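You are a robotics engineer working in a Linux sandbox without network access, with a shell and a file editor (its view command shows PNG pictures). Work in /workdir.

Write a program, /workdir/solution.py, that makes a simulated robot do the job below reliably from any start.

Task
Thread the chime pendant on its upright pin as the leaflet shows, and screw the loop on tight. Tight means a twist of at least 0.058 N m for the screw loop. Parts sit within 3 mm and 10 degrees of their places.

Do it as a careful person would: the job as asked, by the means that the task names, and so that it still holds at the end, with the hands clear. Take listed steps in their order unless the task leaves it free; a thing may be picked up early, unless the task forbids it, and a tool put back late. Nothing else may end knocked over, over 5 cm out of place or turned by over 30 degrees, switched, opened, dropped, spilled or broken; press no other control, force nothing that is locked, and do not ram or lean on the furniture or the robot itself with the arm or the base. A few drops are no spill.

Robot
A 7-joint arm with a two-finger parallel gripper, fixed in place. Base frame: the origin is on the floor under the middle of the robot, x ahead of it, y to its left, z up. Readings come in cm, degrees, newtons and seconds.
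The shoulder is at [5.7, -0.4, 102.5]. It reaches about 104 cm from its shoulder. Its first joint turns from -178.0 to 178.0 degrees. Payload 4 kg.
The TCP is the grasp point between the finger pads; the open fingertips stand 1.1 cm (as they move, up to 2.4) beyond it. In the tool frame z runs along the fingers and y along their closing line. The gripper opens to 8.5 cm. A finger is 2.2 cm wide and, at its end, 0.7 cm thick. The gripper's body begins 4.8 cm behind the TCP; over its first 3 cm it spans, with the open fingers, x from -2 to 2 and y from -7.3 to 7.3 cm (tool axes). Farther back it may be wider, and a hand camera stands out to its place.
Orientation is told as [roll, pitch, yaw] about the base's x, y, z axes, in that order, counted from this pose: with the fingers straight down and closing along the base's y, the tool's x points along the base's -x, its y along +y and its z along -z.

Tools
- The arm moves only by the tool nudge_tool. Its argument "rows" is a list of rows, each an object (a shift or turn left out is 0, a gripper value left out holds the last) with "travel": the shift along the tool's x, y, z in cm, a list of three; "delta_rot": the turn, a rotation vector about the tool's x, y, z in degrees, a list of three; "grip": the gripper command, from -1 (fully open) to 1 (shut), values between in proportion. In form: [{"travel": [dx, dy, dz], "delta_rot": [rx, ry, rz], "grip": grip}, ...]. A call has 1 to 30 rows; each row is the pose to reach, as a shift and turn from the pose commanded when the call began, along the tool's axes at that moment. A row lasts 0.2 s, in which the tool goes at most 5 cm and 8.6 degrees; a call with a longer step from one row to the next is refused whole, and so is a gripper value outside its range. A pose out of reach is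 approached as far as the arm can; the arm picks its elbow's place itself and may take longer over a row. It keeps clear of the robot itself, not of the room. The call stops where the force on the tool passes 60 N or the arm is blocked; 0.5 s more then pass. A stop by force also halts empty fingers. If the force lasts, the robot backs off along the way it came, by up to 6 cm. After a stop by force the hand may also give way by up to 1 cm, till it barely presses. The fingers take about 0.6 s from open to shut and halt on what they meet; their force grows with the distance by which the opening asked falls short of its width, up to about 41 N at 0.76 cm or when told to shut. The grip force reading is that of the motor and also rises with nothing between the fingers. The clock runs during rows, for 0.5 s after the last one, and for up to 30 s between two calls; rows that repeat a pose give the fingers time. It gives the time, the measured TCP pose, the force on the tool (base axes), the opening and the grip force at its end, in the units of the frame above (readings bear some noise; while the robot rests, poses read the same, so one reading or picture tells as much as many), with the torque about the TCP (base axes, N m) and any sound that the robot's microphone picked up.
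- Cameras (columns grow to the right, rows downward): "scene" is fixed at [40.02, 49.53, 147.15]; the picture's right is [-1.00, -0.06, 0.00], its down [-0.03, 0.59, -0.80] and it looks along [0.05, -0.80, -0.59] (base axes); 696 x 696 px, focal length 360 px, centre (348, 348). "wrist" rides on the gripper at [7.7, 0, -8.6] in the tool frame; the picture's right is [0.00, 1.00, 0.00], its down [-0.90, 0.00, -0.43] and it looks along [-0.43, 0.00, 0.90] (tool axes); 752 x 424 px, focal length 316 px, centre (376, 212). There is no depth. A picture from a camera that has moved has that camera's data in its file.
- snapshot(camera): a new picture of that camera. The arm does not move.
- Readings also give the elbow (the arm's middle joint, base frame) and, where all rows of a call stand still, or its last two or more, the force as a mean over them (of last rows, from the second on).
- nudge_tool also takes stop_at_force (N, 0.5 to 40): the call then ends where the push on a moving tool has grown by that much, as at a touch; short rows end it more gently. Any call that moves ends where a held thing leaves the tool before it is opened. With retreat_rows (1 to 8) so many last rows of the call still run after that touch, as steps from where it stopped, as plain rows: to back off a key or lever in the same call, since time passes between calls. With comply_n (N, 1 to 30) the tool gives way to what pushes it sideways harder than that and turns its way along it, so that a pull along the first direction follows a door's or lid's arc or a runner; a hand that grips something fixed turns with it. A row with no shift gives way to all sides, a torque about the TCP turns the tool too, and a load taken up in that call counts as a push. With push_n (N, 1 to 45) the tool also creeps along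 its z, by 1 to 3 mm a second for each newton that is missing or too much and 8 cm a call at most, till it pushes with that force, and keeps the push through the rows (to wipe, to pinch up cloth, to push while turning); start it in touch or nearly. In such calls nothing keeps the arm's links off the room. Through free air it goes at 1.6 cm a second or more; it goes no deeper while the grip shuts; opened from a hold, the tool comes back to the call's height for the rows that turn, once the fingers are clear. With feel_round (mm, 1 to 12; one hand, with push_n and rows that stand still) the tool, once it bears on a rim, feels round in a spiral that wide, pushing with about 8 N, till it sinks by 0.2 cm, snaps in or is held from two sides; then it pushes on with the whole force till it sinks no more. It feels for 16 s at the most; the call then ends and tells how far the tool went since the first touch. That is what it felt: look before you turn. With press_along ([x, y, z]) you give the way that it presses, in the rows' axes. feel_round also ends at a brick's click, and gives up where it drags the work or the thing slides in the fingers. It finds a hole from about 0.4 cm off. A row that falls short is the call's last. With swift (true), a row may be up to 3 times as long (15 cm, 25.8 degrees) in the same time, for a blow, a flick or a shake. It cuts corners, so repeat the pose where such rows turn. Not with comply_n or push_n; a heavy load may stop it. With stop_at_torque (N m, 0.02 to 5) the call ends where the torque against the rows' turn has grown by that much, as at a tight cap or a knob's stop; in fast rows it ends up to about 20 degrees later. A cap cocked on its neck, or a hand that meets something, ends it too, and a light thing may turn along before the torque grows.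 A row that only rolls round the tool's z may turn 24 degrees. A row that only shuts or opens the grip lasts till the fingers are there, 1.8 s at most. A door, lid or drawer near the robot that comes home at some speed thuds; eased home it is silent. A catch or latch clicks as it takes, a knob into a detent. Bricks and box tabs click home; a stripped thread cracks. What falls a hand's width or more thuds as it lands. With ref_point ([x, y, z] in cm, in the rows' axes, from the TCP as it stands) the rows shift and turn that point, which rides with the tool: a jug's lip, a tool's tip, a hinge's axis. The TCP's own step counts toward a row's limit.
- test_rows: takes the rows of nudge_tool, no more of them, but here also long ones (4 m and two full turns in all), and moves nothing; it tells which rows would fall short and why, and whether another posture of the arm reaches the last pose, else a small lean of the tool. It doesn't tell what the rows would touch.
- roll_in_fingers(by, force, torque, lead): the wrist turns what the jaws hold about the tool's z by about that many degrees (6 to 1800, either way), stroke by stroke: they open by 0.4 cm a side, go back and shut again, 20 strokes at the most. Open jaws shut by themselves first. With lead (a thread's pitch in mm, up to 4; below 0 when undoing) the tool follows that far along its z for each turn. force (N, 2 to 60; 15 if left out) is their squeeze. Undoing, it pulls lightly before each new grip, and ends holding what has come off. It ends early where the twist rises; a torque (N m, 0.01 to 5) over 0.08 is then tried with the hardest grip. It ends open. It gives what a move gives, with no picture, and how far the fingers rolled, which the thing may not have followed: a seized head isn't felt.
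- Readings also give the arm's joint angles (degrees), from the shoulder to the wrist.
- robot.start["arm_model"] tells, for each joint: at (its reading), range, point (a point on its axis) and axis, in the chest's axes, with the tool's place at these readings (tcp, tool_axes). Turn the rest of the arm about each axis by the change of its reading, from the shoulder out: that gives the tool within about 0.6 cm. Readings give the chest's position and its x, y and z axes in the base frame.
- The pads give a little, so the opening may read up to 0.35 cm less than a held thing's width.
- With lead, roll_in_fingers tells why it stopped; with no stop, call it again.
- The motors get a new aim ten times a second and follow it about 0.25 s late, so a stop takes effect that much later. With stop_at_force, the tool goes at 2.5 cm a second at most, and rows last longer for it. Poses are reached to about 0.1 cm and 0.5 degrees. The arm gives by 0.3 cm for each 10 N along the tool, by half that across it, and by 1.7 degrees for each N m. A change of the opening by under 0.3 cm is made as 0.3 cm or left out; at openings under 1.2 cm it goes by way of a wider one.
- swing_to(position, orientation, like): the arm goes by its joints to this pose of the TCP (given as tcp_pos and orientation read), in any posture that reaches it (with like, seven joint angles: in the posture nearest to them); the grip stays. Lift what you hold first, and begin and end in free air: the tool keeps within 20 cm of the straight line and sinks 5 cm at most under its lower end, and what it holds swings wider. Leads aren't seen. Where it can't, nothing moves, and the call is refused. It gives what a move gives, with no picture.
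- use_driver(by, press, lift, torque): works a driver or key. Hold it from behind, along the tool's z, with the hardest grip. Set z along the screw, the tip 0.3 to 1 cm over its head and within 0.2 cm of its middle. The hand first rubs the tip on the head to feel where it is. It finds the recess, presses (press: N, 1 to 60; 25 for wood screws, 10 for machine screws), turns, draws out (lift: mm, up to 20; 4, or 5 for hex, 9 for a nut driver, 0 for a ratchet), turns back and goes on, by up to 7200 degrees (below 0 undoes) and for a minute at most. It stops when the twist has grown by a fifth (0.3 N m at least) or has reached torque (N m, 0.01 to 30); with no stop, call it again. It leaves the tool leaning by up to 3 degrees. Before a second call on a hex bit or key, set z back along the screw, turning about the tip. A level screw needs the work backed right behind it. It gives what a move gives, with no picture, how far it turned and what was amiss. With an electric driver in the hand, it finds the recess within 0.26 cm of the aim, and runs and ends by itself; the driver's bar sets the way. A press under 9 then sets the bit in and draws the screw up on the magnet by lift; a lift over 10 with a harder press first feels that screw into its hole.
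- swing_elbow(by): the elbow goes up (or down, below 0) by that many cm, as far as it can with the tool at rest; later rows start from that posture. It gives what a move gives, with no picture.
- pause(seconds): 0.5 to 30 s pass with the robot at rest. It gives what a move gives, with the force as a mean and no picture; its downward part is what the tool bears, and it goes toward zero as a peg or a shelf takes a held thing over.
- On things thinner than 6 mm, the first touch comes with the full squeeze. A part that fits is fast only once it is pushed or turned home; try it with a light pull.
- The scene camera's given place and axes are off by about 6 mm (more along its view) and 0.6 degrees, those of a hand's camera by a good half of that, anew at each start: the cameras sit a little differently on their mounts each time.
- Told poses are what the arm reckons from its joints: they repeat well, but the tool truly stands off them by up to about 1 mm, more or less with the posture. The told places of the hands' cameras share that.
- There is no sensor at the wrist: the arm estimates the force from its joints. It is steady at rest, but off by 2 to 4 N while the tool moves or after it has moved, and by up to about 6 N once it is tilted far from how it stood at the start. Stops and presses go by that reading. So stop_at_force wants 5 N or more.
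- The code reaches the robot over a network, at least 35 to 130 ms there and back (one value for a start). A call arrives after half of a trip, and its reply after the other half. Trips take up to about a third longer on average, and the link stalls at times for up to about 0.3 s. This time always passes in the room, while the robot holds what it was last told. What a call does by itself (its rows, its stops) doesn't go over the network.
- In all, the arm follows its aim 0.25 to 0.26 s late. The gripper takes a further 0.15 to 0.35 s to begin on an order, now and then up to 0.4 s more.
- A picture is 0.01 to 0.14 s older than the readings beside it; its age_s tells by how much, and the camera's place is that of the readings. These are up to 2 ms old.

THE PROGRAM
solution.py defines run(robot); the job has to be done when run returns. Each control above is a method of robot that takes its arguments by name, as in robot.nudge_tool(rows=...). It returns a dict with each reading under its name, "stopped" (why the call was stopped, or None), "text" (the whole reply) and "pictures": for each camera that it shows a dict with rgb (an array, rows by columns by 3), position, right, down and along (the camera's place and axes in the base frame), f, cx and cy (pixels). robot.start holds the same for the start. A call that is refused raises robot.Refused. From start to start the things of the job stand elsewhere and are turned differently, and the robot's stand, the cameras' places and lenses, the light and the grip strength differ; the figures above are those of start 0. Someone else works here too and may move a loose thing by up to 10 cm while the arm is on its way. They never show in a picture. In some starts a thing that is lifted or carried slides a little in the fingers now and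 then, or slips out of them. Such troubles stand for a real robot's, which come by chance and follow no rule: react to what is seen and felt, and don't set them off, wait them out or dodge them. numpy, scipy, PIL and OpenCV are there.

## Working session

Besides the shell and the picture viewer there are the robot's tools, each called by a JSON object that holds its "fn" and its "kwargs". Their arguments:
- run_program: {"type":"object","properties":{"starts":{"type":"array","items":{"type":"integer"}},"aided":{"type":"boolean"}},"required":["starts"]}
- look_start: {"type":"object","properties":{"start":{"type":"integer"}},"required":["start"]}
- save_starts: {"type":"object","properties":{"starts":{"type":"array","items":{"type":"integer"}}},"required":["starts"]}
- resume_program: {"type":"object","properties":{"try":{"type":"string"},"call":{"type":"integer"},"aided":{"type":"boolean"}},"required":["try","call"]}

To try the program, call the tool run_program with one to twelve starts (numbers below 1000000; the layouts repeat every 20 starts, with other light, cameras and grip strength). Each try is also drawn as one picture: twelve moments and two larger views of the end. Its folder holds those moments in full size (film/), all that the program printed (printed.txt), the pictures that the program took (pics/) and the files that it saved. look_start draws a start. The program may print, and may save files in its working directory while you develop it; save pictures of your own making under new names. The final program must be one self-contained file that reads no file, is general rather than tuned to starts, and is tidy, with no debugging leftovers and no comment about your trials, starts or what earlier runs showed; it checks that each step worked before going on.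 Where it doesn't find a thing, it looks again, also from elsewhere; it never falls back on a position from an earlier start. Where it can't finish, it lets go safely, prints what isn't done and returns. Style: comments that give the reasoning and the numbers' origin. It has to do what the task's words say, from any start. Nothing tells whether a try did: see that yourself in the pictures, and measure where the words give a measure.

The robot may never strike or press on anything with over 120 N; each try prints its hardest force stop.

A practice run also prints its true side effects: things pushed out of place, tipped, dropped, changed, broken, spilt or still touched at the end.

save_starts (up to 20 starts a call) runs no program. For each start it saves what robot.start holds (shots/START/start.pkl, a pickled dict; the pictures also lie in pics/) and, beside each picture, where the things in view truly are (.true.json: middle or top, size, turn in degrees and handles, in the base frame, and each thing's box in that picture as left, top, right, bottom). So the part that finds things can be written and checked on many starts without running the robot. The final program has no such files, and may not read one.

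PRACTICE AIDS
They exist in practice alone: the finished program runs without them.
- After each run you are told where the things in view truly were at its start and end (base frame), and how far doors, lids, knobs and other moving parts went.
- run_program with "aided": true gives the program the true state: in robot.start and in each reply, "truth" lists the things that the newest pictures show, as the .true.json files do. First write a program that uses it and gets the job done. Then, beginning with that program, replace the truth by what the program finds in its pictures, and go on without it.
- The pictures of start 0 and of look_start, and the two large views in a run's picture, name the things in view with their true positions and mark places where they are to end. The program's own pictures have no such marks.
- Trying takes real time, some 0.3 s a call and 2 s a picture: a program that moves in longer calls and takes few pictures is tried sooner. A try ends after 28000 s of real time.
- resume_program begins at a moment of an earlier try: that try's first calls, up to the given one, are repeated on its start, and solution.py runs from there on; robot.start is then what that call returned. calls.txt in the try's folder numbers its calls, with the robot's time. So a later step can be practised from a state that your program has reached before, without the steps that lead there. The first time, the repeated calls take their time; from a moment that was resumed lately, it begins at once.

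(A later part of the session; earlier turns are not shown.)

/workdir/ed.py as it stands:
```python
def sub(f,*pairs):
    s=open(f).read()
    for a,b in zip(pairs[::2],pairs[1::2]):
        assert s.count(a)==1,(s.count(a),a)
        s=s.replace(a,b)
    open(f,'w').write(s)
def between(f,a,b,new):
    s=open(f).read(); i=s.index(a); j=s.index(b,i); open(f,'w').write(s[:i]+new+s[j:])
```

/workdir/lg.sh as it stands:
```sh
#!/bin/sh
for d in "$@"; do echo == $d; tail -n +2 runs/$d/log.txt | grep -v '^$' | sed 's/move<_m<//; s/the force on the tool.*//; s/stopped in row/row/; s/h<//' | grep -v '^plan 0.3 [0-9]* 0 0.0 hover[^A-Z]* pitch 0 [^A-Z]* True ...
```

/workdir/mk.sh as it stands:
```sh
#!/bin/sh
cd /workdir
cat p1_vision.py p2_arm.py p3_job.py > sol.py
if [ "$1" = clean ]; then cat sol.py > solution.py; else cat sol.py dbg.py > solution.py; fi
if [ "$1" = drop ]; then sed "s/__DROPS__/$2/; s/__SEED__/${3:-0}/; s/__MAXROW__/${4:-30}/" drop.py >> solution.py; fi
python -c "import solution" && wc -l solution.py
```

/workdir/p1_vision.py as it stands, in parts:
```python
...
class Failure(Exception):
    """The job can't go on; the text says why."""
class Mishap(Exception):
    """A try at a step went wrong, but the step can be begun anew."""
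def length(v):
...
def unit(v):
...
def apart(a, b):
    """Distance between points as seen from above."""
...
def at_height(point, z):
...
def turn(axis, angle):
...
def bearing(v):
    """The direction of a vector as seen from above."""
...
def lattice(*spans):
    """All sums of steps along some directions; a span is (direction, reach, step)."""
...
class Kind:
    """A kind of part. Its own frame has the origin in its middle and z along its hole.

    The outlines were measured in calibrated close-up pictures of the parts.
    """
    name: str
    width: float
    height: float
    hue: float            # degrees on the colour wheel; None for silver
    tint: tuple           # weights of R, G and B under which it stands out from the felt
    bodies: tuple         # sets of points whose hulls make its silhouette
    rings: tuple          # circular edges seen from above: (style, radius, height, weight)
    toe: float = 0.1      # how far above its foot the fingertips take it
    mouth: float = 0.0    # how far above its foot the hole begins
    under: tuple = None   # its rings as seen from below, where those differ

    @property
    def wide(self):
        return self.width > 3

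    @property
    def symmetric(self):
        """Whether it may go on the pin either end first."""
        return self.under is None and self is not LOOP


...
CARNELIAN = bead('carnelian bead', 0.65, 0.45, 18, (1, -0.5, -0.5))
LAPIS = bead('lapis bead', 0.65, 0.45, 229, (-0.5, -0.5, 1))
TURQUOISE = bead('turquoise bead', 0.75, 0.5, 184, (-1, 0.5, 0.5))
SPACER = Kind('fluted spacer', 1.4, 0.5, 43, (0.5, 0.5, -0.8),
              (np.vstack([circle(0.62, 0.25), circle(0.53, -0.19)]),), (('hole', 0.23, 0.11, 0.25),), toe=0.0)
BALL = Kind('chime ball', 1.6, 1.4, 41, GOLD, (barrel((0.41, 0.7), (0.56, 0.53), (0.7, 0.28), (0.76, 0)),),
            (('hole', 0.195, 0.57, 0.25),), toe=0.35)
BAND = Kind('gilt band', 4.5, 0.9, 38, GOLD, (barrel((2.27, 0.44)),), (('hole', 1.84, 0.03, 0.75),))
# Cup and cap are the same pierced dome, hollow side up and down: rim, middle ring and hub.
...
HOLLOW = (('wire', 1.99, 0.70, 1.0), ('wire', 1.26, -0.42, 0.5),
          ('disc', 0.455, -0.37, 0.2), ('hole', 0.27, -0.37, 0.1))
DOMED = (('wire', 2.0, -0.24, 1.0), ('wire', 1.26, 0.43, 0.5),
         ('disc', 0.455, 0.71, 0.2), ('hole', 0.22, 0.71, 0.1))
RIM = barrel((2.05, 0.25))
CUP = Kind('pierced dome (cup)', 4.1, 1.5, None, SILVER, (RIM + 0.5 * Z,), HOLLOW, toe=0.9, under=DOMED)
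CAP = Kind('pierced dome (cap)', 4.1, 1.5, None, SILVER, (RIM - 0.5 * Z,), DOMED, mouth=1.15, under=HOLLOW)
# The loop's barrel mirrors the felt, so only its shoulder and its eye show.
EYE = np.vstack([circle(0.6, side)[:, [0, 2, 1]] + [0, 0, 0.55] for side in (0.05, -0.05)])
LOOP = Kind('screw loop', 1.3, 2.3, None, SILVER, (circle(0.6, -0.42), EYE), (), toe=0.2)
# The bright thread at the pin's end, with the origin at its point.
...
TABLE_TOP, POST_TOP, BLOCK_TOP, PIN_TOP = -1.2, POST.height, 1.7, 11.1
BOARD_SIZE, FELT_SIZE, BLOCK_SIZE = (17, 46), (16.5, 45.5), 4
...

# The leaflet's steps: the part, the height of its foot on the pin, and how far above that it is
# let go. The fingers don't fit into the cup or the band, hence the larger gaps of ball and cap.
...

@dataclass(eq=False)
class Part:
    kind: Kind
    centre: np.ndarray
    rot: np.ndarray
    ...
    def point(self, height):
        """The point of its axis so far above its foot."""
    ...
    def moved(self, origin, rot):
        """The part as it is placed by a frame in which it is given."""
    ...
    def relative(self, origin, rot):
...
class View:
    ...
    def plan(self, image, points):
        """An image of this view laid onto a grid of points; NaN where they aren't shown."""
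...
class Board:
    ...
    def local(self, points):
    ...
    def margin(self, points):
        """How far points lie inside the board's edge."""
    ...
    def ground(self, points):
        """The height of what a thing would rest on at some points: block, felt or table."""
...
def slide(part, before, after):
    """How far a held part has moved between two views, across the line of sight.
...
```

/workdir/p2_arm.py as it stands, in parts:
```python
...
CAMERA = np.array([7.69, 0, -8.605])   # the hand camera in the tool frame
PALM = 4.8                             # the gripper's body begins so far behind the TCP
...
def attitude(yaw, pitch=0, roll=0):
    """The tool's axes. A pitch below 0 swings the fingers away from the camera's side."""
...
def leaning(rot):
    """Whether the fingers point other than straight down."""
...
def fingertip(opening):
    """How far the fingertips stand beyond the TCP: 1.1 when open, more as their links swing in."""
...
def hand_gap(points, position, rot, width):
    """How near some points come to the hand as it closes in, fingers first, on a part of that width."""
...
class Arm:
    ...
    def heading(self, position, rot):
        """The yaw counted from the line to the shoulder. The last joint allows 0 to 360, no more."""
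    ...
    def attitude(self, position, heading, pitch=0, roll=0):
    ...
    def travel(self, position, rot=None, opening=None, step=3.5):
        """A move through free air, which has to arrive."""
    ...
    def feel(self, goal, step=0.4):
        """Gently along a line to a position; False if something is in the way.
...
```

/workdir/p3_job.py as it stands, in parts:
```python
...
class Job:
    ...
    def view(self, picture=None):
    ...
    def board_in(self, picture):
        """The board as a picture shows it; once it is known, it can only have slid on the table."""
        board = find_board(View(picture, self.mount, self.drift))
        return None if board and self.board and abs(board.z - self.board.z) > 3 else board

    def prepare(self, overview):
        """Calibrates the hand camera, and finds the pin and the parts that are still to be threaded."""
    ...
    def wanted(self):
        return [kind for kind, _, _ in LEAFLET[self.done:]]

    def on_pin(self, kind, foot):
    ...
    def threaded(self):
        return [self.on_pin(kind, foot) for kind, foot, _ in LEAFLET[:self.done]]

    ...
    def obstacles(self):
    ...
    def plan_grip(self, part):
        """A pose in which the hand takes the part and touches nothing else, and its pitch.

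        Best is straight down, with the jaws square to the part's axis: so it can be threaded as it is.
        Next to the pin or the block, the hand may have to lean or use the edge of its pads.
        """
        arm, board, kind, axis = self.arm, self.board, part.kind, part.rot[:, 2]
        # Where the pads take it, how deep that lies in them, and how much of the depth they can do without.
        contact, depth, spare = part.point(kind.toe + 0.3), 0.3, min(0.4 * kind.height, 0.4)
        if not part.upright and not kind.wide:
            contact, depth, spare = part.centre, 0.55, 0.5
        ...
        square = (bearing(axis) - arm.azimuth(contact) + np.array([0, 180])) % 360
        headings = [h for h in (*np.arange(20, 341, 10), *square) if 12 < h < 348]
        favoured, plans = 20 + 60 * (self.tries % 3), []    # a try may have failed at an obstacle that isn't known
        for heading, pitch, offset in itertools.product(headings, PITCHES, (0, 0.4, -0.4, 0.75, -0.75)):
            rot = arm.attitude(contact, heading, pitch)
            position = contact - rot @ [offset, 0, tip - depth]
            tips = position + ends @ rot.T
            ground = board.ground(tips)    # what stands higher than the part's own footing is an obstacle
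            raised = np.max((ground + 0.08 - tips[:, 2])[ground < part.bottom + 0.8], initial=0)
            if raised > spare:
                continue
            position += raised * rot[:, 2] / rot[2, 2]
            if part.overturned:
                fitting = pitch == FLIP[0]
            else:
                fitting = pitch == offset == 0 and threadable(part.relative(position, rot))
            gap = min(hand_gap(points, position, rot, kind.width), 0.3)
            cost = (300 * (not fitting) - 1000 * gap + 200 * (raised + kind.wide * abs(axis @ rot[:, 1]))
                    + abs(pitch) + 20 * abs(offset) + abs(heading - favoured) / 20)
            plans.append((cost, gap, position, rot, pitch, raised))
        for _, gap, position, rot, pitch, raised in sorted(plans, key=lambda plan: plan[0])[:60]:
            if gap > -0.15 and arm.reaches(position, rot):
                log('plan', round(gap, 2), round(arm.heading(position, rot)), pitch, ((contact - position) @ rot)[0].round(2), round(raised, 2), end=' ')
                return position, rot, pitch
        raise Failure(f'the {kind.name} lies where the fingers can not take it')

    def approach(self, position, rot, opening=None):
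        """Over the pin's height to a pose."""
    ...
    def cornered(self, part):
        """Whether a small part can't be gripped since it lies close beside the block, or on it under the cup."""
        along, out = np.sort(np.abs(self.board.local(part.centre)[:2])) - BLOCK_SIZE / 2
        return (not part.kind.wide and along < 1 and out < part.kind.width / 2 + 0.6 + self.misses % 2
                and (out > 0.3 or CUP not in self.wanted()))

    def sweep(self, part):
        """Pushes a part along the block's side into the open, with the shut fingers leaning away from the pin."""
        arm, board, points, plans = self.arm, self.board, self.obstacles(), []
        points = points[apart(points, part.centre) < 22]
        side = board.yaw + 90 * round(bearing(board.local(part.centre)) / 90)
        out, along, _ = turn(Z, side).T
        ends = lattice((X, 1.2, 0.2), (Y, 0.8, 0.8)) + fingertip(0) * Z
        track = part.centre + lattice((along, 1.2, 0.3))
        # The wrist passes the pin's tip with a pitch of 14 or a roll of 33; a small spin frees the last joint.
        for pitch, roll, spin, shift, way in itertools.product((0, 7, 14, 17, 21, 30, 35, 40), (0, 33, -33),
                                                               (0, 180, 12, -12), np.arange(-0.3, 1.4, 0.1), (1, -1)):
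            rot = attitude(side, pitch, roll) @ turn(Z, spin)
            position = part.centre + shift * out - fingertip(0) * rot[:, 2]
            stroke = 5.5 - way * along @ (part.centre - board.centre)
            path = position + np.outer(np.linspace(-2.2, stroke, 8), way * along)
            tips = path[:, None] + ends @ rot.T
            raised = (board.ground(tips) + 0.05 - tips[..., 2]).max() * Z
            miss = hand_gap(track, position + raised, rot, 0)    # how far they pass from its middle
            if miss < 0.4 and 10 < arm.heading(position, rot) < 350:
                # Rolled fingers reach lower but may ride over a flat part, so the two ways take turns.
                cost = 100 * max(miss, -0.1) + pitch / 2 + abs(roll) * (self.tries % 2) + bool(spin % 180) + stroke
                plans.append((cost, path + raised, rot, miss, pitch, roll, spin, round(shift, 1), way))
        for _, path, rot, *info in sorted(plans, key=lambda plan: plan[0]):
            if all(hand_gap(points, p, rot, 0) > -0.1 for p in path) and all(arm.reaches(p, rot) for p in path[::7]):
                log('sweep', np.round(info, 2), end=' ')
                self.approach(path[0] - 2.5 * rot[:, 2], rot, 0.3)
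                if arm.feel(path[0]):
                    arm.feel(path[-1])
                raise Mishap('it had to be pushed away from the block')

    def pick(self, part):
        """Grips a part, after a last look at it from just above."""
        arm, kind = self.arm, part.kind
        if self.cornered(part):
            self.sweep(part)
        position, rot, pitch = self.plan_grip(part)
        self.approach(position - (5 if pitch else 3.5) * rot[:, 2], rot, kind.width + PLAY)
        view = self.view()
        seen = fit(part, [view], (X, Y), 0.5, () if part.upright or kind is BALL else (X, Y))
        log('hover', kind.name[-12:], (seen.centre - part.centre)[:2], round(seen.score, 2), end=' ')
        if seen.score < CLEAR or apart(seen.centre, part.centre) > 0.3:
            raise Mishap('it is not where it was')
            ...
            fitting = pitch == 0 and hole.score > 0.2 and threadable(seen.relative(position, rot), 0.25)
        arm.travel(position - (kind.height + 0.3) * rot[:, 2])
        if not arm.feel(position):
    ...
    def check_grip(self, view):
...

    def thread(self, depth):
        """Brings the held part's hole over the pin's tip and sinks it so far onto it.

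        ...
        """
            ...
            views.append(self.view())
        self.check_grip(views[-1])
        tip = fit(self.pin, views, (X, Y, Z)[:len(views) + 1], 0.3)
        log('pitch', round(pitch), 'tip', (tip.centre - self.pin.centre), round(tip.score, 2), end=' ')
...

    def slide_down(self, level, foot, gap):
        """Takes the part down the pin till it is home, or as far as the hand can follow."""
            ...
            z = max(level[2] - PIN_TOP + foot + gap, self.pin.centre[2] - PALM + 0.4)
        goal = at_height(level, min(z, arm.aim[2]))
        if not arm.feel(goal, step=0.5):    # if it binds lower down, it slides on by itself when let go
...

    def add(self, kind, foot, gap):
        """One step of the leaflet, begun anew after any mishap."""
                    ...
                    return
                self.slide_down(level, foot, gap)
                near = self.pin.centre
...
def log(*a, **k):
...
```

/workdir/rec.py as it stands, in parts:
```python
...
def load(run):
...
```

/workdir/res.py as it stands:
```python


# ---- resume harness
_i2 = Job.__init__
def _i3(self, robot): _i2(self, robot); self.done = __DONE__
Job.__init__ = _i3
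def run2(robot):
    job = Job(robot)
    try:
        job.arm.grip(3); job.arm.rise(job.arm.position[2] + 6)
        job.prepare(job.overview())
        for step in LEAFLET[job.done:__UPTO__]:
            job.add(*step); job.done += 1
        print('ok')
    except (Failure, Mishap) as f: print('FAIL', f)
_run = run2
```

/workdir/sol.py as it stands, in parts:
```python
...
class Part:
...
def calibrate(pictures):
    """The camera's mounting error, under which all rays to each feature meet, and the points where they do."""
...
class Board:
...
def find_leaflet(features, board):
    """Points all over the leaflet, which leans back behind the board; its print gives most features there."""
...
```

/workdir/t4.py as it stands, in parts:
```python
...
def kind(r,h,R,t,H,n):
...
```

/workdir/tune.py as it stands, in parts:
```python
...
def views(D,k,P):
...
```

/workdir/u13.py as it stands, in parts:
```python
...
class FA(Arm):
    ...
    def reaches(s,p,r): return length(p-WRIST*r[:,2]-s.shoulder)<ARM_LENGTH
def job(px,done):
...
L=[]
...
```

```bash
cd /workdir && cp p1_vision.py p1_v6.py && cp p2_arm.py p2_v6.py && cp p3_job.py p3_v6.py && cat > e1.py <<'EOF'
from ed import *
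sub('p1_vision.py',
"""    toe: float = 0.1      # how far above its foot the fingertips take it
""",
"""    toe: float = 0.1      # how far above its foot the fingertips take it
    deeper: float = 0.3   # how much lower they go where there is room, so that a short slide won't lose it
""",
"""(('hole', 0.23, 0.11, 0.25),), toe=0.0)""",
"""(('hole', 0.23, 0.11, 0.25),),
              toe=0.0, deeper=0.45)""",
"""(('hole', 0.195, 0.57, 0.25),), toe=0.35)""",
"""(('hole', 0.195, 0.57, 0.25),), toe=0.35, deeper=0.35)""",
"""(('hole', 1.84, 0.03, 0.75),))""",
"""(('hole', 1.84, 0.03, 0.75),), deeper=0.2)""",
"HOLLOW, toe=0.9, under=DOMED)", "HOLLOW, toe=0.9, deeper=0.45, under=DOMED)",
"DOMED, mouth=1.15, under=HOLLOW)", "DOMED, deeper=0.25, mouth=1.15, under=HOLLOW)",
"(), toe=0.2)", "(), toe=0.2, deeper=0.0)")
between('p1_vision.py', "# The leaflet's steps", "\n\n@dataclass(eq=False)\nclass Part",
"""# The leaflet's steps: the part, and the height of its foot on the pin.
LEAFLET = [(CARNELIAN, 2.0), (SPACER, 2.9), (CUP, 3.4), (BALL, 3.8), (BAND, 4.5), (CAP, 5.1), (SPACER, 6.6),
           (TURQUOISE, 7.1), (LAPIS, 8.1), (SPACER, 9.0), (CARNELIAN, 9.5), (LOOP, 10.4)]
""")
f='p3_job.py'
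sub(f,
"[kind for kind, _, _ in LEAFLET[self.done:]]", "[kind for kind, _ in LEAFLET[self.done:]]",
"[self.on_pin(kind, foot) for kind, foot, _ in LEAFLET[:self.done]]", "[self.on_pin(*step) for step in LEAFLET[:self.done]]",
'''"""A pose in which the hand takes the part and touches nothing else, and its pitch.
''','''"""A pose in which the hand takes the part and touches nothing else, and its pitch; or None.
''',
"""            raised = np.max((ground + 0.08 - tips[:, 2])[ground < part.bottom + 0.8], initial=0)
""",
"""            raised = np.max((ground + 0.08 - tips[:, 2])[ground < part.bottom + 0.8],
                            initial=-kind.deeper * (part.upright and pitch == 0))
""",
"""        raise Failure(f'the {kind.name} lies where the fingers can not take it')

    def approach""","""        return None

    def approach""",
"""        if self.cornered(part):
            self.sweep(part)
        position, rot, pitch = self.plan_grip(part)
""",
"""        plan = self.plan_grip(part)
        if (not plan or self.cornered(part)) and self.sweep(part):
            raise Mishap('it had to be pushed into the open')
        if not plan:
            raise Failure(f'the {kind.name} lies where the fingers can not take it')
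        position, rot, pitch = plan
""",
"arm.travel(position - (kind.height + 0.3) * rot[:, 2])", "arm.travel(position - (kind.height + kind.deeper + 0.3) * rot[:, 2])",
"def add(self, kind, foot, gap):", "def add(self, kind, foot):",
"self.slide_down(level, foot, gap)", "self.slide_down(level, foot)",
"""        self.check_grip(views[-1])
        tip =""",
"""        if self.has_sunk(views[-1]):    # the pin is a safer place for it now than the way back to the felt
            return self.thread(depth)
        self.check_grip(views[-1])
        tip =""",
"""    def thread(self, depth):
""",
'''    def has_sunk(self, view):
        """Whether a bead has slid toward the fingertips and is still held well; if so, that is noted."""
        arm, held, (part, before) = self.arm, self.held, self.gripped
        sunk = -slide(part, before, view) / length(np.cross(Z, unit(held.centre - CAMERA)))
        if (held.kind.wide or held.kind is LOOP or leaning(arm.rot) or sunk < 0.15
                or held.centre[2] + sunk > fingertip(held.kind.width) + 0.05):
            return False
        log(f'SUNK {sunk:.2f}', end=' ')
        part = part.relative(before.eye, before.rot).moved(view.eye, view.rot)
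        self.gripped = replace(part, centre=part.centre - sunk * Z), view
        self.held = replace(held, centre=held.centre + sunk * Z)
        return True

    def thread(self, depth):
''')
between(f, "    def slide_down(self", "        goal = at_height(level, min(z",
'''    def slide_down(self, level, foot):
        """Takes the part down the pin till it is just short of home, or as far as the hand can follow."""
        arm, width, z = self.arm, self.held.kind.width, level[2] - PIN_TOP + foot + 0.15
        if leaning(arm.rot):    # the pads' edges stand out below the part, and the wrist hangs low
            z = max(z + abs(arm.aim_rot[2, 0]), level[2] - 2.5)
        else:    # the palm stays above the pin, and the fingertips above the parts that they can't pass
            tops = [p.point(p.kind.height)[2] for p in self.threaded() if p.kind.width > width - 0.3]
            z = max(z, self.pin.centre[2] - PALM + 0.3, *[top + 0.12 + fingertip(width) for top in tops])
''')
between(f, "    def sweep(self", "    def pick(self",
'''    def sweep(self, part):
        """Pushes a part along the block's or the board's side, with the shut fingers; False if there is no room."""
        arm, board, points, plans = self.arm, self.board, self.obstacles(), []
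        points = points[apart(points, part.centre) < 22]
        size = BOARD_SIZE if board.margin(part.centre) < 0 else BLOCK_SIZE
        side = board.yaw + 90 * round(bearing(board.local(part.centre)[:2] / size) / 90)
        out, along, _ = turn(Z, side).T
        ends = lattice((X, 1.2, 0.2), (Y, 0.4, 0.4)) + fingertip(0) * Z
        track = part.centre + lattice((along, 1.2, 0.3))
        # The wrist passes the pin's tip with a pitch of 14 or a roll of 33; a spin turns the camera out of the way.
        for pitch, roll, spin, shift, way in itertools.product(
                (0, 7, 14, 17, 21, 30, 35, 40), (0, 33, -33), (0, 180, 12, -12, 35, -35),
                np.arange(-0.3, 1.4, 0.1), (1, -1)):
            rot = attitude(side, pitch, roll) @ turn(Z, spin)
            position = part.centre + shift * out - fingertip(0) * rot[:, 2]
            stroke = max(5.5 - way * along @ (part.centre - board.centre), 2)
            path = position + np.outer(np.linspace(-part.kind.width / 2 - 1.5, stroke, 8), way * along)
            tips = path[:, None] + ends @ rot.T
            raised = (board.ground(tips) + 0.03 - tips[..., 2]).max() * Z
            miss = hand_gap(track, position + raised, rot, 0)    # how far they pass from its middle
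            if miss < 0.4 and 10 < arm.heading(position, rot) < 350:
                # Rolled fingers reach lower but may ride over a flat part, so the two ways take turns.
                cost = (100 * max(miss, -0.1) + 60 * (bool(roll) == self.tries % 2) + pitch / 2
                        + min(abs(spin), 180 - spin) / 8 + stroke)
                plans.append((cost, path + raised, rot, miss, pitch, roll, spin, round(shift, 1), way))
        for _, path, rot, *info in sorted(plans, key=lambda plan: plan[0]):
            if all(hand_gap(points, p, rot, 0) > -0.1 for p in path) and all(arm.reaches(p, rot) for p in path[::7]):
                log('sweep', np.round(info, 2), end=' ')
                self.approach(path[0] - 2.5 * rot[:, 2], rot, 0.3)
                if arm.feel(path[0]):
                    arm.feel(path[-1])
                return True
        return False

''')
EOF
python e1.py && ./mk.sh && cat u13.py && python u15.py
```

```text
1453 solution.py
import sys,pickle
import sol
from sol import *
np.set_printoptions(suppress=True,linewidth=220,precision=2)
class FA(Arm):
    def __init__(s): s.shoulder=np.array([6,0,102.5])
    def reaches(s,p,r): return length(p-WRIST*r[:,2]-s.shoulder)<ARM_LENGTH
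def job(px,done):
    j=Job.__new__(Job); j.arm=FA(); j.board=board=Board(np.array([px,0,91.2]),0,np.ones(3)); j.pin=Part(PIN_TIP,board.centre+PIN_TOP*Z,np.eye(3)); j.done=done; j.tries=j.misses=0
    foot=board.centre
    block = foot + grid(BLOCK_TOP * Z, BLOCK_SIZE / 2, 0.5).reshape(-1, 3)
    pin = [foot + circle(0.3, z, 4) for z in np.arange(PIN_TOP + 0.3, BLOCK_TOP, -1)]
    j.fixed=np.vstack([block,*pin,foot+[-6.2,0,0]+circle(.45,.7,8)]); j.loose=[Part(LOOP,foot+[-6.2,0,1.85],np.eye(3))]
    return j
L=[]
sol.log=lambda *a,**k:L.append(a)
if __name__=='__main__':
  for kind,done,lying in eval(sys.argv[1]):
    j=job(float(sys.argv[2]),done); print(kind.name,done,lying)
    for x in np.arange(6.3,-5,-.9):
        row=''
        for y in np.arange(0,6.4,.9):
            p=j.board.centre+[x,y,0]; m=max(abs(x),abs(y)); r=kind.width/2
            if 2<m and length(np.maximum(np.abs([x,y])-2,0))<r-.02 or m<2 and np.hypot(x,y)<r+.6 or np.hypot(x+6.2,y)<r+.65: row+='      .     '; continue
            p[2]=j.board.ground(p)+(kind.width if lying else kind.height)/2
            try: j.plan_grip(Part(kind,p,turn(Z,30)@turn(Y,90*lying))); a=L[-1]; row+=f'{a[1]:5.1f}{a[3]:4d}{a[5]*10:2.0f} '
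            except Failure: row+='    XXXX    '
        print(f'{x:5.1f}',row)
flu 55.5 1 2.9: -0.31 17.0 33.0 -35.0 0.4 1.0 | -0.2 0.0 -33.0 12.0 0.8 1.0 | -0.2 0.0 -33.0 12.0 0.8 1.0 | 2
flu 55.5 8 2.9: -0.1 0.0 -33.0 -12.0 1.2 1.0 | -0.29 7.0 -33.0 0.0 0.8 1.0 | -0.1 0.0 -33.0 -12.0 1.2 1.0 | 2
flu 55.5 6 1.4: -0.01 21.0 0.0 180.0 1.0 1.0 | 0.24 35.0 33.0 -35.0 1.2 1.0 | -0.01 21.0 0.0 0.0 1.0 1.0 | 3
flu 55.5 8 1.8: 0.12 30.0 -33.0 35.0 1.3 1.0 | -0.05 35.0 33.0 -35.0 0.8 1.0 | 0.14 21.0 -33.0 12.0 1.2 1.0 | 3
flu 65.5 1 2.9: none | -0.2 0.0 -33.0 12.0 0.8 1.0 | -0.2 0.0 -33.0 12.0 0.8 1.0 | 3
flu 65.5 8 2.9: -0.29 7.0 33.0 180.0 0.8 -1.0 | -0.29 7.0 -33.0 0.0 0.8 1.0 | -0.1 0.0 -33.0 -12.0 1.2 1.0 | 2
flu 65.5 6 1.4: none | 0.33 35.0 -33.0 35.0 1.3 1.0 | -0.01 21.0 0.0 0.0 1.0 1.0 | 3
flu 65.5 8 1.8: none | -0.0 35.0 -33.0 35.0 0.9 1.0 | 0.14 21.0 -33.0 12.0 1.2 1.0 | 3
lap 55.5 1 2.9: -0.12 14.0 33.0 -35.0 0.8 1.0 | -0.22 0.0 -33.0 12.0 0.8 1.0 | -0.22 0.0 -33.0 12.0 0.8 1.0 | 2
lap 55.5 8 2.9: -0.1 0.0 -33.0 -12.0 1.2 1.0 | -0.1 0.0 -33.0 -12.0 1.2 1.0 | -0.1 0.0 -33.0 -12.0 1.2 1.0 | 2
lap 55.5 6 1.4: -0.08 30.0 0.0 -12.0 0.9 -1.0 | 0.17 35.0 33.0 -35.0 1.2 1.0 | -0.1 30.0 0.0 0.0 0.8 1.0 | 3
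lap 55.5 8 1.8: 0.07 30.0 33.0 -35.0 1.1 1.0 | -0.06 35.0 33.0 -35.0 0.8 1.0 | 0.14 21.0 -33.0 12.0 1.2 1.0 | 3
lap 65.5 1 2.9: none | -0.22 0.0 -33.0 12.0 0.8 1.0 | -0.22 0.0 -33.0 12.0 0.8 1.0 | 3
lap 65.5 8 2.9: -0.3 7.0 33.0 180.0 0.8 -1.0 | -0.1 0.0 -33.0 -12.0 1.2 1.0 | -0.1 0.0 -33.0 -12.0 1.2 1.0 | 2
lap 65.5 6 1.4: none | 0.23 35.0 -33.0 35.0 1.3 1.0 | -0.1 30.0 0.0 0.0 0.8 1.0 | 3
lap 65.5 8 1.8: none | 0.03 30.0 -33.0 35.0 1.0 -1.0 | 0.14 21.0 -33.0 12.0 1.2 1.0 | 3
```

```bash
cd /workdir && cat > e2.py <<'EOF'
from ed import *
sub('p3_job.py',
"if (not plan or self.cornered(part)) and self.sweep(part):", "if not kind.wide and (not plan or self.cornered(part)) and self.sweep(part):",
"""        return (not part.kind.wide and along < 1 and out < part.kind.width / 2 + 0.6 + self.misses % 2
                and (out > 0.3 or CUP not in self.wanted()))
""",
"""        return (along < 1 and out < part.kind.width / 2 + 0.6 + self.misses % 2
                and (out > 0.3 or CUP not in self.wanted()))
""")
EOF
python e2.py; ./mk.sh; sed 's/__DONE__/9/; s/__UPTO__/12/' res.py >> solution.py; sed -n 255,262p runs/034_start58/calls.txt | cut -c1-200; sed -n 181,187p runs/034_start59/calls.txt | cut -c1-200
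```

```text
1453 solution.py
255 372.1 s nudge_tool
256 373.7 s nudge_tool
257 376.9 s nudge_tool
258 378.1 s nudge_tool
259 378.2 s snapshot
260 380.6 s nudge_tool
261 380.7 s snapshot
262 383.1 s nudge_tool
181 262.4 s nudge_tool
182 264.0 s nudge_tool
183 266.5 s nudge_tool
184 267.5 s nudge_tool
185 268.6 s nudge_tool
186 268.7 s snapshot
187 269.9 s nudge_tool
```

{"fn": "resume_program", "kwargs": {"try": "034_start58", "call": 258, "aided": true}}

```text
start 58: the program ran to its end; ended at 411 s after 28 calls; force stops 0; side effects: none; picture: runs/036_start58/film.png
truly, at the start (base frame, cm): carnelian bead middle [55.0, -2.0, 92.3], turned -90.0 degrees; fluted spacer middle [55.0, -18.0, 92.1], turned -90.0 degrees; pierced dome middle [64.5, 0.0, 92.6], turned -90.0 degrees; chime ball middle [55.0, 8.5, 92.6], turned -90.0 degrees; gilt band middle [64.5, 8.5, 92.3], turned -90.0 degrees; pierced dome middle [64.5, -20.0, 92.6], turned -90.0 degrees; fluted spacer middle [55.0, -23.2, 92.1], turned -90.0 degrees; turquoise bead middle [60.9, -28.5, 92.4], turned -90.0 degrees; lapis bead middle [55.0, 3.2, 92.3], turned -90.0 degrees; fluted spacer middle [55.0, -28.5, 92.1], turned -90.0 degrees; screw loop middle [54.3, -10.0, 93.0], turned -90.0 degrees; pendant pin middle [60.5, -10.0, 96.8], turned -90.0 degrees; bead board middle [60.5, -10.0, 91.4], turned -90.0 degrees
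truly, at the end (base frame, cm): pierced dome middle [60.5, -10.0, 95.3], turned -30.0 degrees; chime ball middle [60.5, -10.0, 95.7], turned -44.0 degrees; gilt band middle [60.5, -10.0, 96.2], turned -39.0 degrees; pierced dome middle [60.5, -10.0, 97.0], turned -13.0 degrees; fluted spacer middle [60.5, -10.1, 98.0], turned -4.0 degrees; turquoise bead middle [60.4, -10.0, 98.8], turned -13.0 degrees; lapis bead middle [60.5, -10.0, 99.7], turned -34.0 degrees; fluted spacer middle [69.8, -10.6, 90.2], turned 14.0 degrees; carnelian bead middle [66.7, -28.5, 92.3], turned -90.0 degrees; screw loop middle [54.3, -10.0, 93.0], turned -90.0 degrees; pendant pin middle [60.5, -10.0, 96.8], turned -90.0 degrees; bead board middle [60.5, -10.0, 91.4], turned -90.0 degrees; pendant leaflet middle [79.5, -9.2, 102.0], turned -90.0 degrees; parts dish middle [80.5, -43.0, 90.9], turned -90.0 degrees; hand file middle [88.0, -42.5, 91.1], turned -86.0 degrees
FAIL the fluted spacer lies where the fingers can not take it
```

```bash
cd /workdir && cat runs/036_start58/log.txt; ls runs/036_start58; cat > u20.py <<'EOF'
from u13 import *
class Done(Exception): pass
px,py=float(sys.argv[1]),float(sys.argv[2])
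for y0 in (0,3,6,9,12):
  for x0 in (9.3,10,11):
    j=job(px,9); j.board.centre[1]=py; j.pin.centre[1]=py; j.fixed[:,1]+=py; j.loose[0].centre[1]=py; c=j.board.centre
    j.approach=lambda *a:(_ for _ in ()).throw(Done())
    y,z=np.mgrid[-10:10:.7,-1.2:22:.7].reshape(2,-1); j.fixed=np.vstack([j.fixed,c+np.c_[float(sys.argv[3])+0.55*z,y,z]])
    p=Part(SPACER,c+[x0,y0,-0.95],np.eye(3)); L.clear()
    print(x0,y0,end=' ')
    g=j.plan_grip(p); print('grip',L[-1][1:] if g else None,end=' ')
    if not g:
        try: j.sweep(p); print('none',end='')
        except Done: print(*L[-1][1],end='')
    print()
EOF
python u20.py 60.5 -10 13
```

```text
  short 3 [ 60.5 -10.1 120.5] [ 59.8   -9.98 118.53] [-0.2, 0.1, 79.3] [-10.3, 39.3, 1.1, 23.3, -0.6, 117.2, -89.8]
board Board(centre=array([ 60.53, -10.21,  91.14]), yaw=0.03868284448981285, balance=array([0.97, 0.97, 0.96])) pin [ 60.58 -10.11 102.24] 0.72 mount [ 0.08 -0.22  0.41  0.05 -0.01  0.24] [-0.06  0.04  0.  ] 10 3
calls.txt
film
film.png
log.txt
pics
printed.txt
rec.pkl
solution.py
9.3 0 grip (0.3, 189, 12, np.float64(-0.75), np.float64(0.15)) 
10 0 grip (np.float64(-0.04), 30, 0, np.float64(0.0), np.float64(0.08)) 
11 0 grip (np.float64(-0.01), 30, 0, np.float64(-0.75), np.float64(0.08)) 
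9.3 3 grip (0.3, 186, 12, np.float64(-0.75), np.float64(0.15)) 
10 3 grip (0.3, 170, 17, np.float64(-0.75), np.float64(0.17)) 
11 3 grip (np.float64(-0.0), 186, 17, np.float64(-0.75), np.float64(0.17)) 
9.3 6 grip (0.3, 184, 12, np.float64(-0.75), np.float64(0.15)) 
10 6 grip (np.float64(0.29), 20, 0, np.float64(0.4), np.float64(0.08)) 
11 6 grip (np.float64(0.22), 180, 25, np.float64(-0.75), np.float64(0.2)) 
9.3 9 grip (0.3, 181, 12, np.float64(-0.75), np.float64(0.15)) 
10 9 grip (np.float64(0.02), 20, 0, np.float64(0.0), np.float64(0.08)) 
11 9 grip (0.3, 340, 0, np.float64(-0.4), np.float64(0.08)) 
9.3 12 grip (0.3, 178, 12, np.float64(-0.75), np.float64(0.15)) 
10 12 grip (np.float64(0.14), 190, 0, np.float64(0.0), np.float64(0.08)) 
11 12 grip (0.3, 90, 0, np.float64(0.0), np.float64(0.08)) 
```

View /workdir/runs/036_start58/film.png

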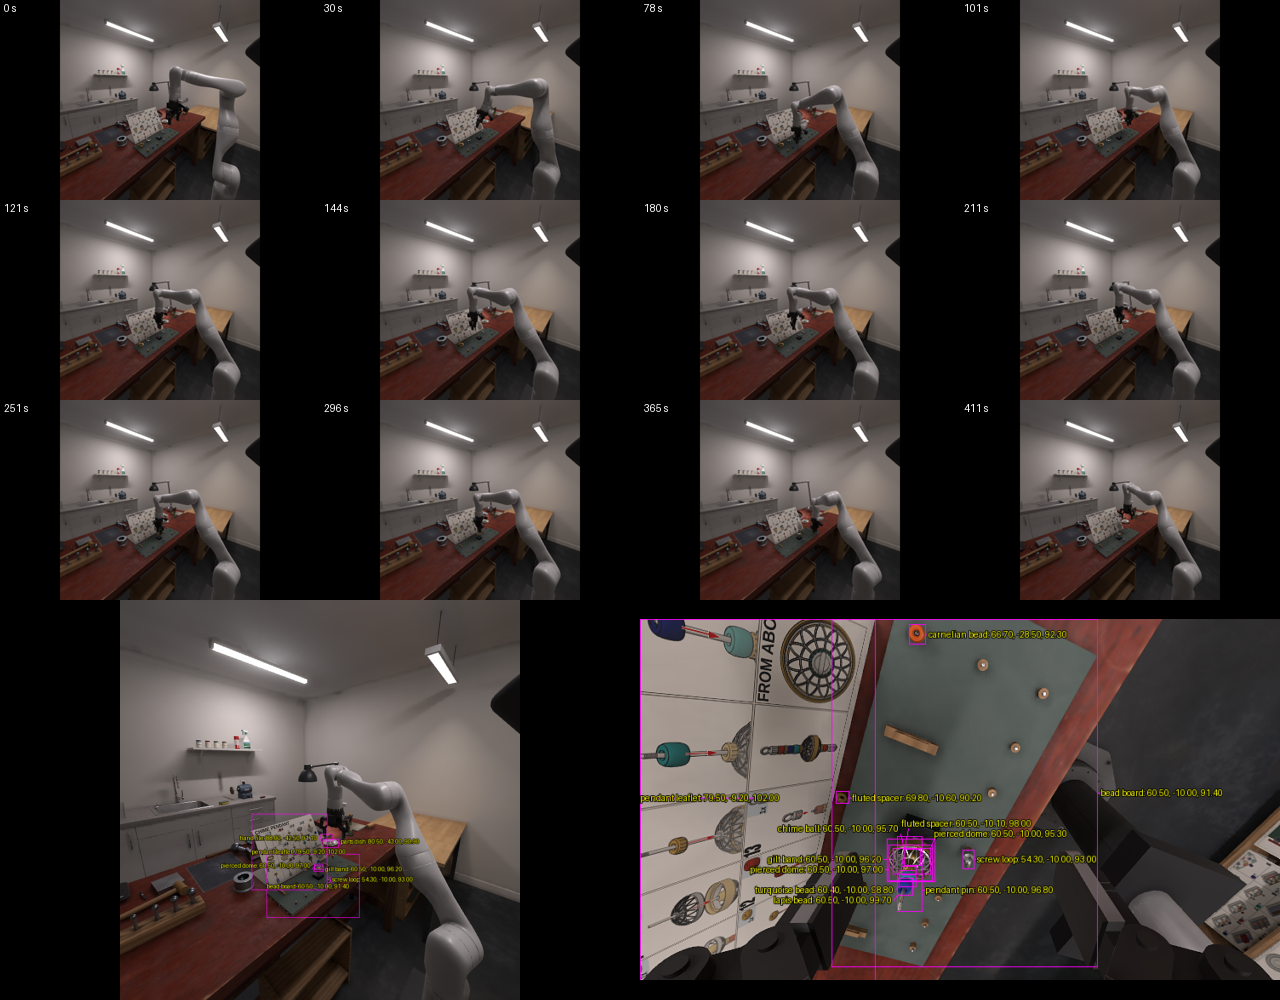

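```bash
cd /workdir && cat > u21.py <<'EOF'
from u13 import *
from rec import load
R=load('036_start58'); pics=[s['pic'] for s in R['shots'] if 'prepare' in s['name']]
m,f=calibrate(pics); b=Board(*R['board']); P=b.local(find_leaflet(f,b)); print(P.min(0),P.max(0), np.linalg.lstsq(np.c_[np.ones(len(P)),P[:,1:]],P[:,0],rcond=None)[0])
print([ (c[0],c[3]['text'][:150]) for c in R['calls'] if c[0]=='test_rows'])
EOF
python u21.py; python u20.py 60.5 -10 12.1
```

```text
9.3 0 grip (np.float64(-0.02), 189, 12, np.float64(-0.75), np.float64(0.15)) 
10 0 grip (np.float64(-0.07), 189, 17, np.float64(-0.75), np.float64(0.17)) 
11 0 grip None none
9.3 3 grip (np.float64(-0.02), 186, 12, np.float64(-0.75), np.float64(0.15)) 
10 3 grip (np.float64(0.01), 160, 25, np.float64(-0.75), np.float64(0.2)) 
11 3 grip None none
9.3 6 grip (np.float64(0.24), 184, 17, np.float64(-0.75), np.float64(0.17)) 
10 6 grip (np.float64(-0.15), 20, 0, np.float64(0.0), np.float64(0.08)) 
11 6 grip None none
9.3 9 grip (np.float64(0.24), 181, 17, np.float64(-0.75), np.float64(0.17)) 
10 9 grip (np.float64(-0.03), 340, 0, np.float64(0.0), np.float64(0.08)) 
11 9 grip None none
9.3 12 grip (np.float64(0.24), 178, 17, np.float64(-0.75), np.float64(0.17)) 
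10 12 grip (np.float64(0.14), 190, 0, np.float64(0.0), np.float64(0.08)) 
11 12 grip (0.3, 90, 0, np.float64(0.0), np.float64(0.08)) Traceback (most recent call last):
  File "/workdir/u21.py", line 4, in <module>
    m,f=calibrate(pics); b=Board(*R['board']); P=b.local(find_leaflet(f,b)); print(P.min(0),P.max(0), np.linalg.lstsq(np.c_[np.ones(len(P)),P[:,1:]],P[:,0],rcond=None)[0])
        ~~~~~~~~~^^^^^^
  File "/workdir/sol.py", line 255, in calibrate
    found = [sift.detectAndCompute(cv2.cvtColor(p['rgb'], cv2.COLOR_RGB2GRAY), None) for p in pictures]
                                                ~^^^^^^^
KeyError: 'rgb'
```

```bash
cd /workdir && sed -i "s/036_start58/034_start58/" u21.py && cat >> u21.py <<'EOF'
R=pickle.load(open('runs/036_start58/rec.pkl','rb'))
print([ (c[0],c[3]['text'][:150]) for c in R['calls'] if c[0]=='test_rows'])
EOF
sed -i "s/^print(\[ (c\[0\].*\$//;" u21.py; echo "print([(c[3]['text'][:150]) for c in R['calls'] if c[0]=='test_rows'])" >> u21.py; python u21.py
```

```text
[  9.82 -19.01  -1.2 ] [23.15 20.19 21.9 ] [10.55  0.    0.57]
[]
```

```bash
cd /workdir && cat > e3.py <<'EOF'
from ed import *
sub('p3_job.py',
"""        size = BOARD_SIZE if board.margin(part.centre) < 0 else BLOCK_SIZE
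        side = board.yaw + 90 * round(bearing(board.local(part.centre)[:2] / size) / 90)
""","""        side = board.yaw + 90 * round(bearing(board.local(part.centre)) / 90)
""",
"Pushes a part along the block's or the board's side, with the shut fingers; False if there is no room.",
"Pushes a part along the block's side into the open, with the shut fingers; False if there is no room.")
EOF
python e3.py; ./mk.sh; sed 's/__DONE__/6/; s/__UPTO__/12/' res.py >> solution.py
```

```text
1452 solution.py
```

{"fn": "resume_program", "kwargs": {"try": "034_start59", "call": 184, "aided": true}}

```text
start 59: the program ran to its end; ended at 743 s after 327 calls; force stops 0; side effects: none; picture: runs/037_start59/film.png
truly, at the start (base frame, cm): carnelian bead middle [55.0, -2.0, 92.3], turned -90.0 degrees; fluted spacer middle [55.0, -18.0, 92.1], turned -90.0 degrees; pierced dome middle [64.5, 0.0, 92.6], turned -90.0 degrees; gilt band middle [64.5, 8.5, 92.3], turned -90.0 degrees; pierced dome middle [64.5, -20.0, 92.6], turned -90.0 degrees; fluted spacer middle [55.0, -23.2, 92.1], turned -90.0 degrees; carnelian bead middle [66.7, -28.5, 92.3], turned -90.0 degrees; screw loop middle [54.3, -10.0, 93.0], turned -90.0 degrees; pendant pin middle [60.5, -10.0, 96.8], turned -90.0 degrees; bead board middle [60.5, -10.0, 91.4], turned -90.0 degrees
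truly, at the end (base frame, cm): fluted spacer middle [60.5, -10.0, 94.3], turned -10.0 degrees; pierced dome middle [60.5, -10.0, 95.3], turned -31.0 degrees; chime ball middle [60.5, -10.0, 95.7], turned -44.0 degrees; gilt band middle [60.6, -10.0, 96.2], turned -39.0 degrees; pierced dome middle [60.5, -10.0, 97.0], turned -11.0 degrees; fluted spacer middle [60.5, -10.0, 98.0], turned -2.0 degrees; turquoise bead middle [62.5, 7.0, 91.7], turned 22.0 degrees; lapis bead middle [55.0, 3.2, 92.3], turned -90.0 degrees; fluted spacer middle [61.3, -13.0, 91.4], turned 39.0 degrees; screw loop middle [54.3, -10.0, 93.0], turned -90.0 degrees; pendant pin middle [60.5, -10.0, 96.8], turned -90.0 degrees; bead board middle [60.5, -10.0, 91.4], turned -90.0 degrees; pendant leaflet middle [79.5, -9.2, 102.0], turned -90.0 degrees; medium doming die middle [81.0, 17.0, 92.6], turned -90.0 degrees; medium ball punch middle [81.0, 36.6, 95.5], turned -90.0 degrees; small ball punch middle [81.0, 41.8, 95.3], turned -90.0 degrees
truly, parts that move: spark button slides from 0 (shut) to 5 (open) mm: -0 at the start, -0 to -0 on the way, -0 at the end; gas knob turns from 0 (shut) to 90 (open) degrees: 0 at the start, 0 to 0 on the way, 0 at the end
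Step 8, turquoise bead: it moved in the fingers.
Step 8, turquoise bead: something is in the way of the fingers.
Step 8, turquoise bead: something is in the way of the fingers.
Step 8, turquoise bead: something is in the way of the fingers.
Step 8, turquoise bead: something is in the way of the fingers.
Step 8, turquoise bead: something is in the way of the fingers.
Step 8, turquoise bead: something is in the way of the fingers.
Step 8, turquoise bead: something is in the way of the fingers.
Step 8, turquoise bead: something is in the way of the fingers.
Step 8, turquoise bead: something is in the way of the fingers.
Step 8, turquoise bead: something is in the way of the fingers.
Step 8, turquoise bead: something is in the way of the fingers.
FAIL the turquoise bead could not be brought to its place
```

```bash
cd /workdir && ./lg.sh 037_start59 | grep -v short | head -50
```

```text
== 037_start59
board Board(centre=array([60.32, -9.98, 91.15]), yaw=0.008741523139178753, balance=array([1.04, 0.97, 0.91])) pin [ 60.48  -9.97 102.25] 0.99 mount [ 0.25 -0.1   0.35  0.15  0.12  0.03] [-0.02  0.04  0.  ] 10 6
plan 0.3 20 0 0.0 -0.45 hover luted spacer [-0.02  0.04] 1.8 grip [0.03 0.03 1.79] 1.51 1.4 17 slide 0.04 pitch 0 tip [-0.01 -0.1   0.  ] 1.38 slide 0.04 slide 0.04 seat [ 0.    0.   -0.26] 0 1.01 True
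plan 0.3 20 0 0.0 -0.3 hover rquoise bead [0. 0.] 1.72 grip [0.06 0.06 1.75] 1.16 1.44 16 slide 0.12 
MISHAP 66 it moved in the fingers
  stop 70 feel<put_down<recover<add<run2 [62.32, 7.06, 94.55] [0.2, 0.1, 1.3] 1.44 row 6: 
  stop 72 feel<put_down<recover<add<run2 [62.41, 7.05, 94.57] [0.5, -1.1, -0.1] 1.44 row 5: 
found turquoise bead [62.48  7.01 91.65] 0 [0. 0. 1.] 1.76
plan 0.3 80 0 0.0 -0.02 hover rquoise bead [ 0.01 -0.03] 1.79   stop 94 feel<pick<add<run2 [62.57, 6.97, 94.21] [0.5, 0.6, 0.6] 2.63 row 6: 
  stop 96 feel<pick<add<run2 [62.59, 6.97, 94.22] [1.0, 1.0, 1.1] 2.66 row 5: 
MISHAP 96 something is in the way of the fingers
found turquoise bead [62.48  7.02 91.65] 0 [0. 0. 1.] 1.74
plan 0.3 140 0 0.0 -0.02 hover rquoise bead [ 0.02 -0.03] 1.76   stop 117 feel<pick<add<run2 [62.53, 7.03, 94.5] [0.4, -1.0, 1.5] 2.77 row 6: 
  stop 119 feel<pick<add<run2 [62.57, 7.01, 94.52] [1.1, 0.8, 1.7] 2.77 row 3: 
MISHAP 119 something is in the way of the fingers
found turquoise bead [62.47  7.02 91.65] 0 [0. 0. 1.] 1.72
plan 0.3 20 0 0.0 -0.02 hover rquoise bead [-0.03 -0.01] 1.76   stop 140 feel<pick<add<run2 [62.39, 7.0, 94.39] [-0.1, -1.5, 0.5] 2.74 row 5: 
  stop 142 feel<pick<add<run2 [62.48, 7.07, 94.48] [3.9, 0.1, 1.1] 2.74 row 4: 
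MISHAP 142 something is in the way of the fingers
found turquoise bead [62.47  7.02 91.65] 0 [0. 0. 1.] 1.74
plan 0.3 80 0 0.0 -0.02 hover rquoise bead [-0.01 -0.04] 1.78   stop 163 feel<pick<add<run2 [62.47, 7.0, 94.21] [2.9, -1.6, 1.2] 2.66 row 6: 
  stop 165 feel<pick<add<run2 [62.57, 6.98, 94.21] [-0.4, -0.8, -0.2] 2.66 row 5: 
MISHAP 165 something is in the way of the fingers
found turquoise bead [62.48  7.02 91.65] 0 [0. 0. 1.] 1.72
plan 0.3 140 0 0.0 -0.02 hover rquoise bead [ 0.02 -0.02] 1.77   stop 186 feel<pick<add<run2 [62.52, 6.98, 94.49] [1.3, -1.0, 1.1] 2.66 row 5: 
  stop 188 feel<pick<add<run2 [62.55, 7.0, 94.52] [2.7, -1.2, 0.8] 2.66 row 3: 
MISHAP 188 something is in the way of the fingers
found turquoise bead [62.47  7.02 91.65] 0 [0. 0. 1.] 1.75
plan 0.3 20 0 0.0 -0.02 hover rquoise bead [-0.01 -0.04] 1.75   stop 209 feel<pick<add<run2 [62.39, 6.93, 94.47] [-0.1, -2.8, -0.5] 2.66 row 5: 
  stop 211 feel<pick<add<run2 [62.42, 6.97, 94.49] [-2.4, 0.0, 1.0] 2.66 row 3: 
MISHAP 211 something is in the way of the fingers
found turquoise bead [62.48  7.02 91.65] 0 [0. 0. 1.] 1.73
plan 0.3 80 0 0.0 -0.02 hover rquoise bead [-0.04 -0.05] 1.77   stop 232 feel<pick<add<run2 [62.57, 6.96, 94.2] [-0.2, 0.6, 0.6] 2.66 row 6: 
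  stop 234 feel<pick<add<run2 [62.44, 6.98, 94.22] [1.6, -1.9, 0.7] 2.66 row 4: 
MISHAP 234 something is in the way of the fingers
found turquoise bead [62.48  7.03 91.65] 0 [0. 0. 1.] 1.74
plan 0.3 140 0 0.0 -0.02 hover rquoise bead [ 0.01 -0.04] 1.78   stop 255 feel<pick<add<run2 [62.59, 6.99, 94.48] [2.3, -1.5, 0.9] 2.66 row 4: 
  stop 257 feel<pick<add<run2 [62.47, 7.0, 94.51] [1.9, 0.2, 2.6] 2.63 row 3: 
MISHAP 257 something is in the way of the fingers
found turquoise bead [62.48  7.02 91.65] 0 [0. 0. 1.] 1.76
plan 0.3 20 0 0.0 -0.02 hover rquoise bead [-0.03 -0.01] 1.8   stop 278 feel<pick<add<run2 [62.5, 6.95, 94.48] [0.3, -1.1, 0.8] 2.66 row 5: 
  stop 280 feel<pick<add<run2 [62.45, 6.98, 94.49] [1.1, -0.3, -0.2] 2.66 row 3: 
MISHAP 280 something is in the way of the fingers
found turquoise bead [62.48  7.01 91.65] 0 [0. 0. 1.] 1.74
plan 0.3 80 0 0.0 -0.02 hover rquoise bead [ 0.   -0.03] 1.79   stop 301 feel<pick<add<run2 [62.59, 6.94, 94.14] [1.1, -0.2, 1.1] 2.74 row 6: 
  stop 303 feel<pick<add<run2 [62.51, 7.0, 94.21] [0.4, -1.0, 1.8] 2.66 row 3: 
MISHAP 303 something is in the way of the fingers
found turquoise bead [62.49  7.03 91.65] 0 [0. 0. 1.] 1.75
plan 0.3 140 0 0.0 -0.02 hover rquoise bead [ 0.03 -0.04] 1.79   stop 324 feel<pick<add<run2 [62.63, 7.03, 94.53] [2.1, -1.1, 0.6] 2.74 row 5: 
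  stop 326 feel<pick<add<run2 [62.47, 6.97, 94.52] [0.4, 0.2, 1.6] 2.74 row 3: 
```

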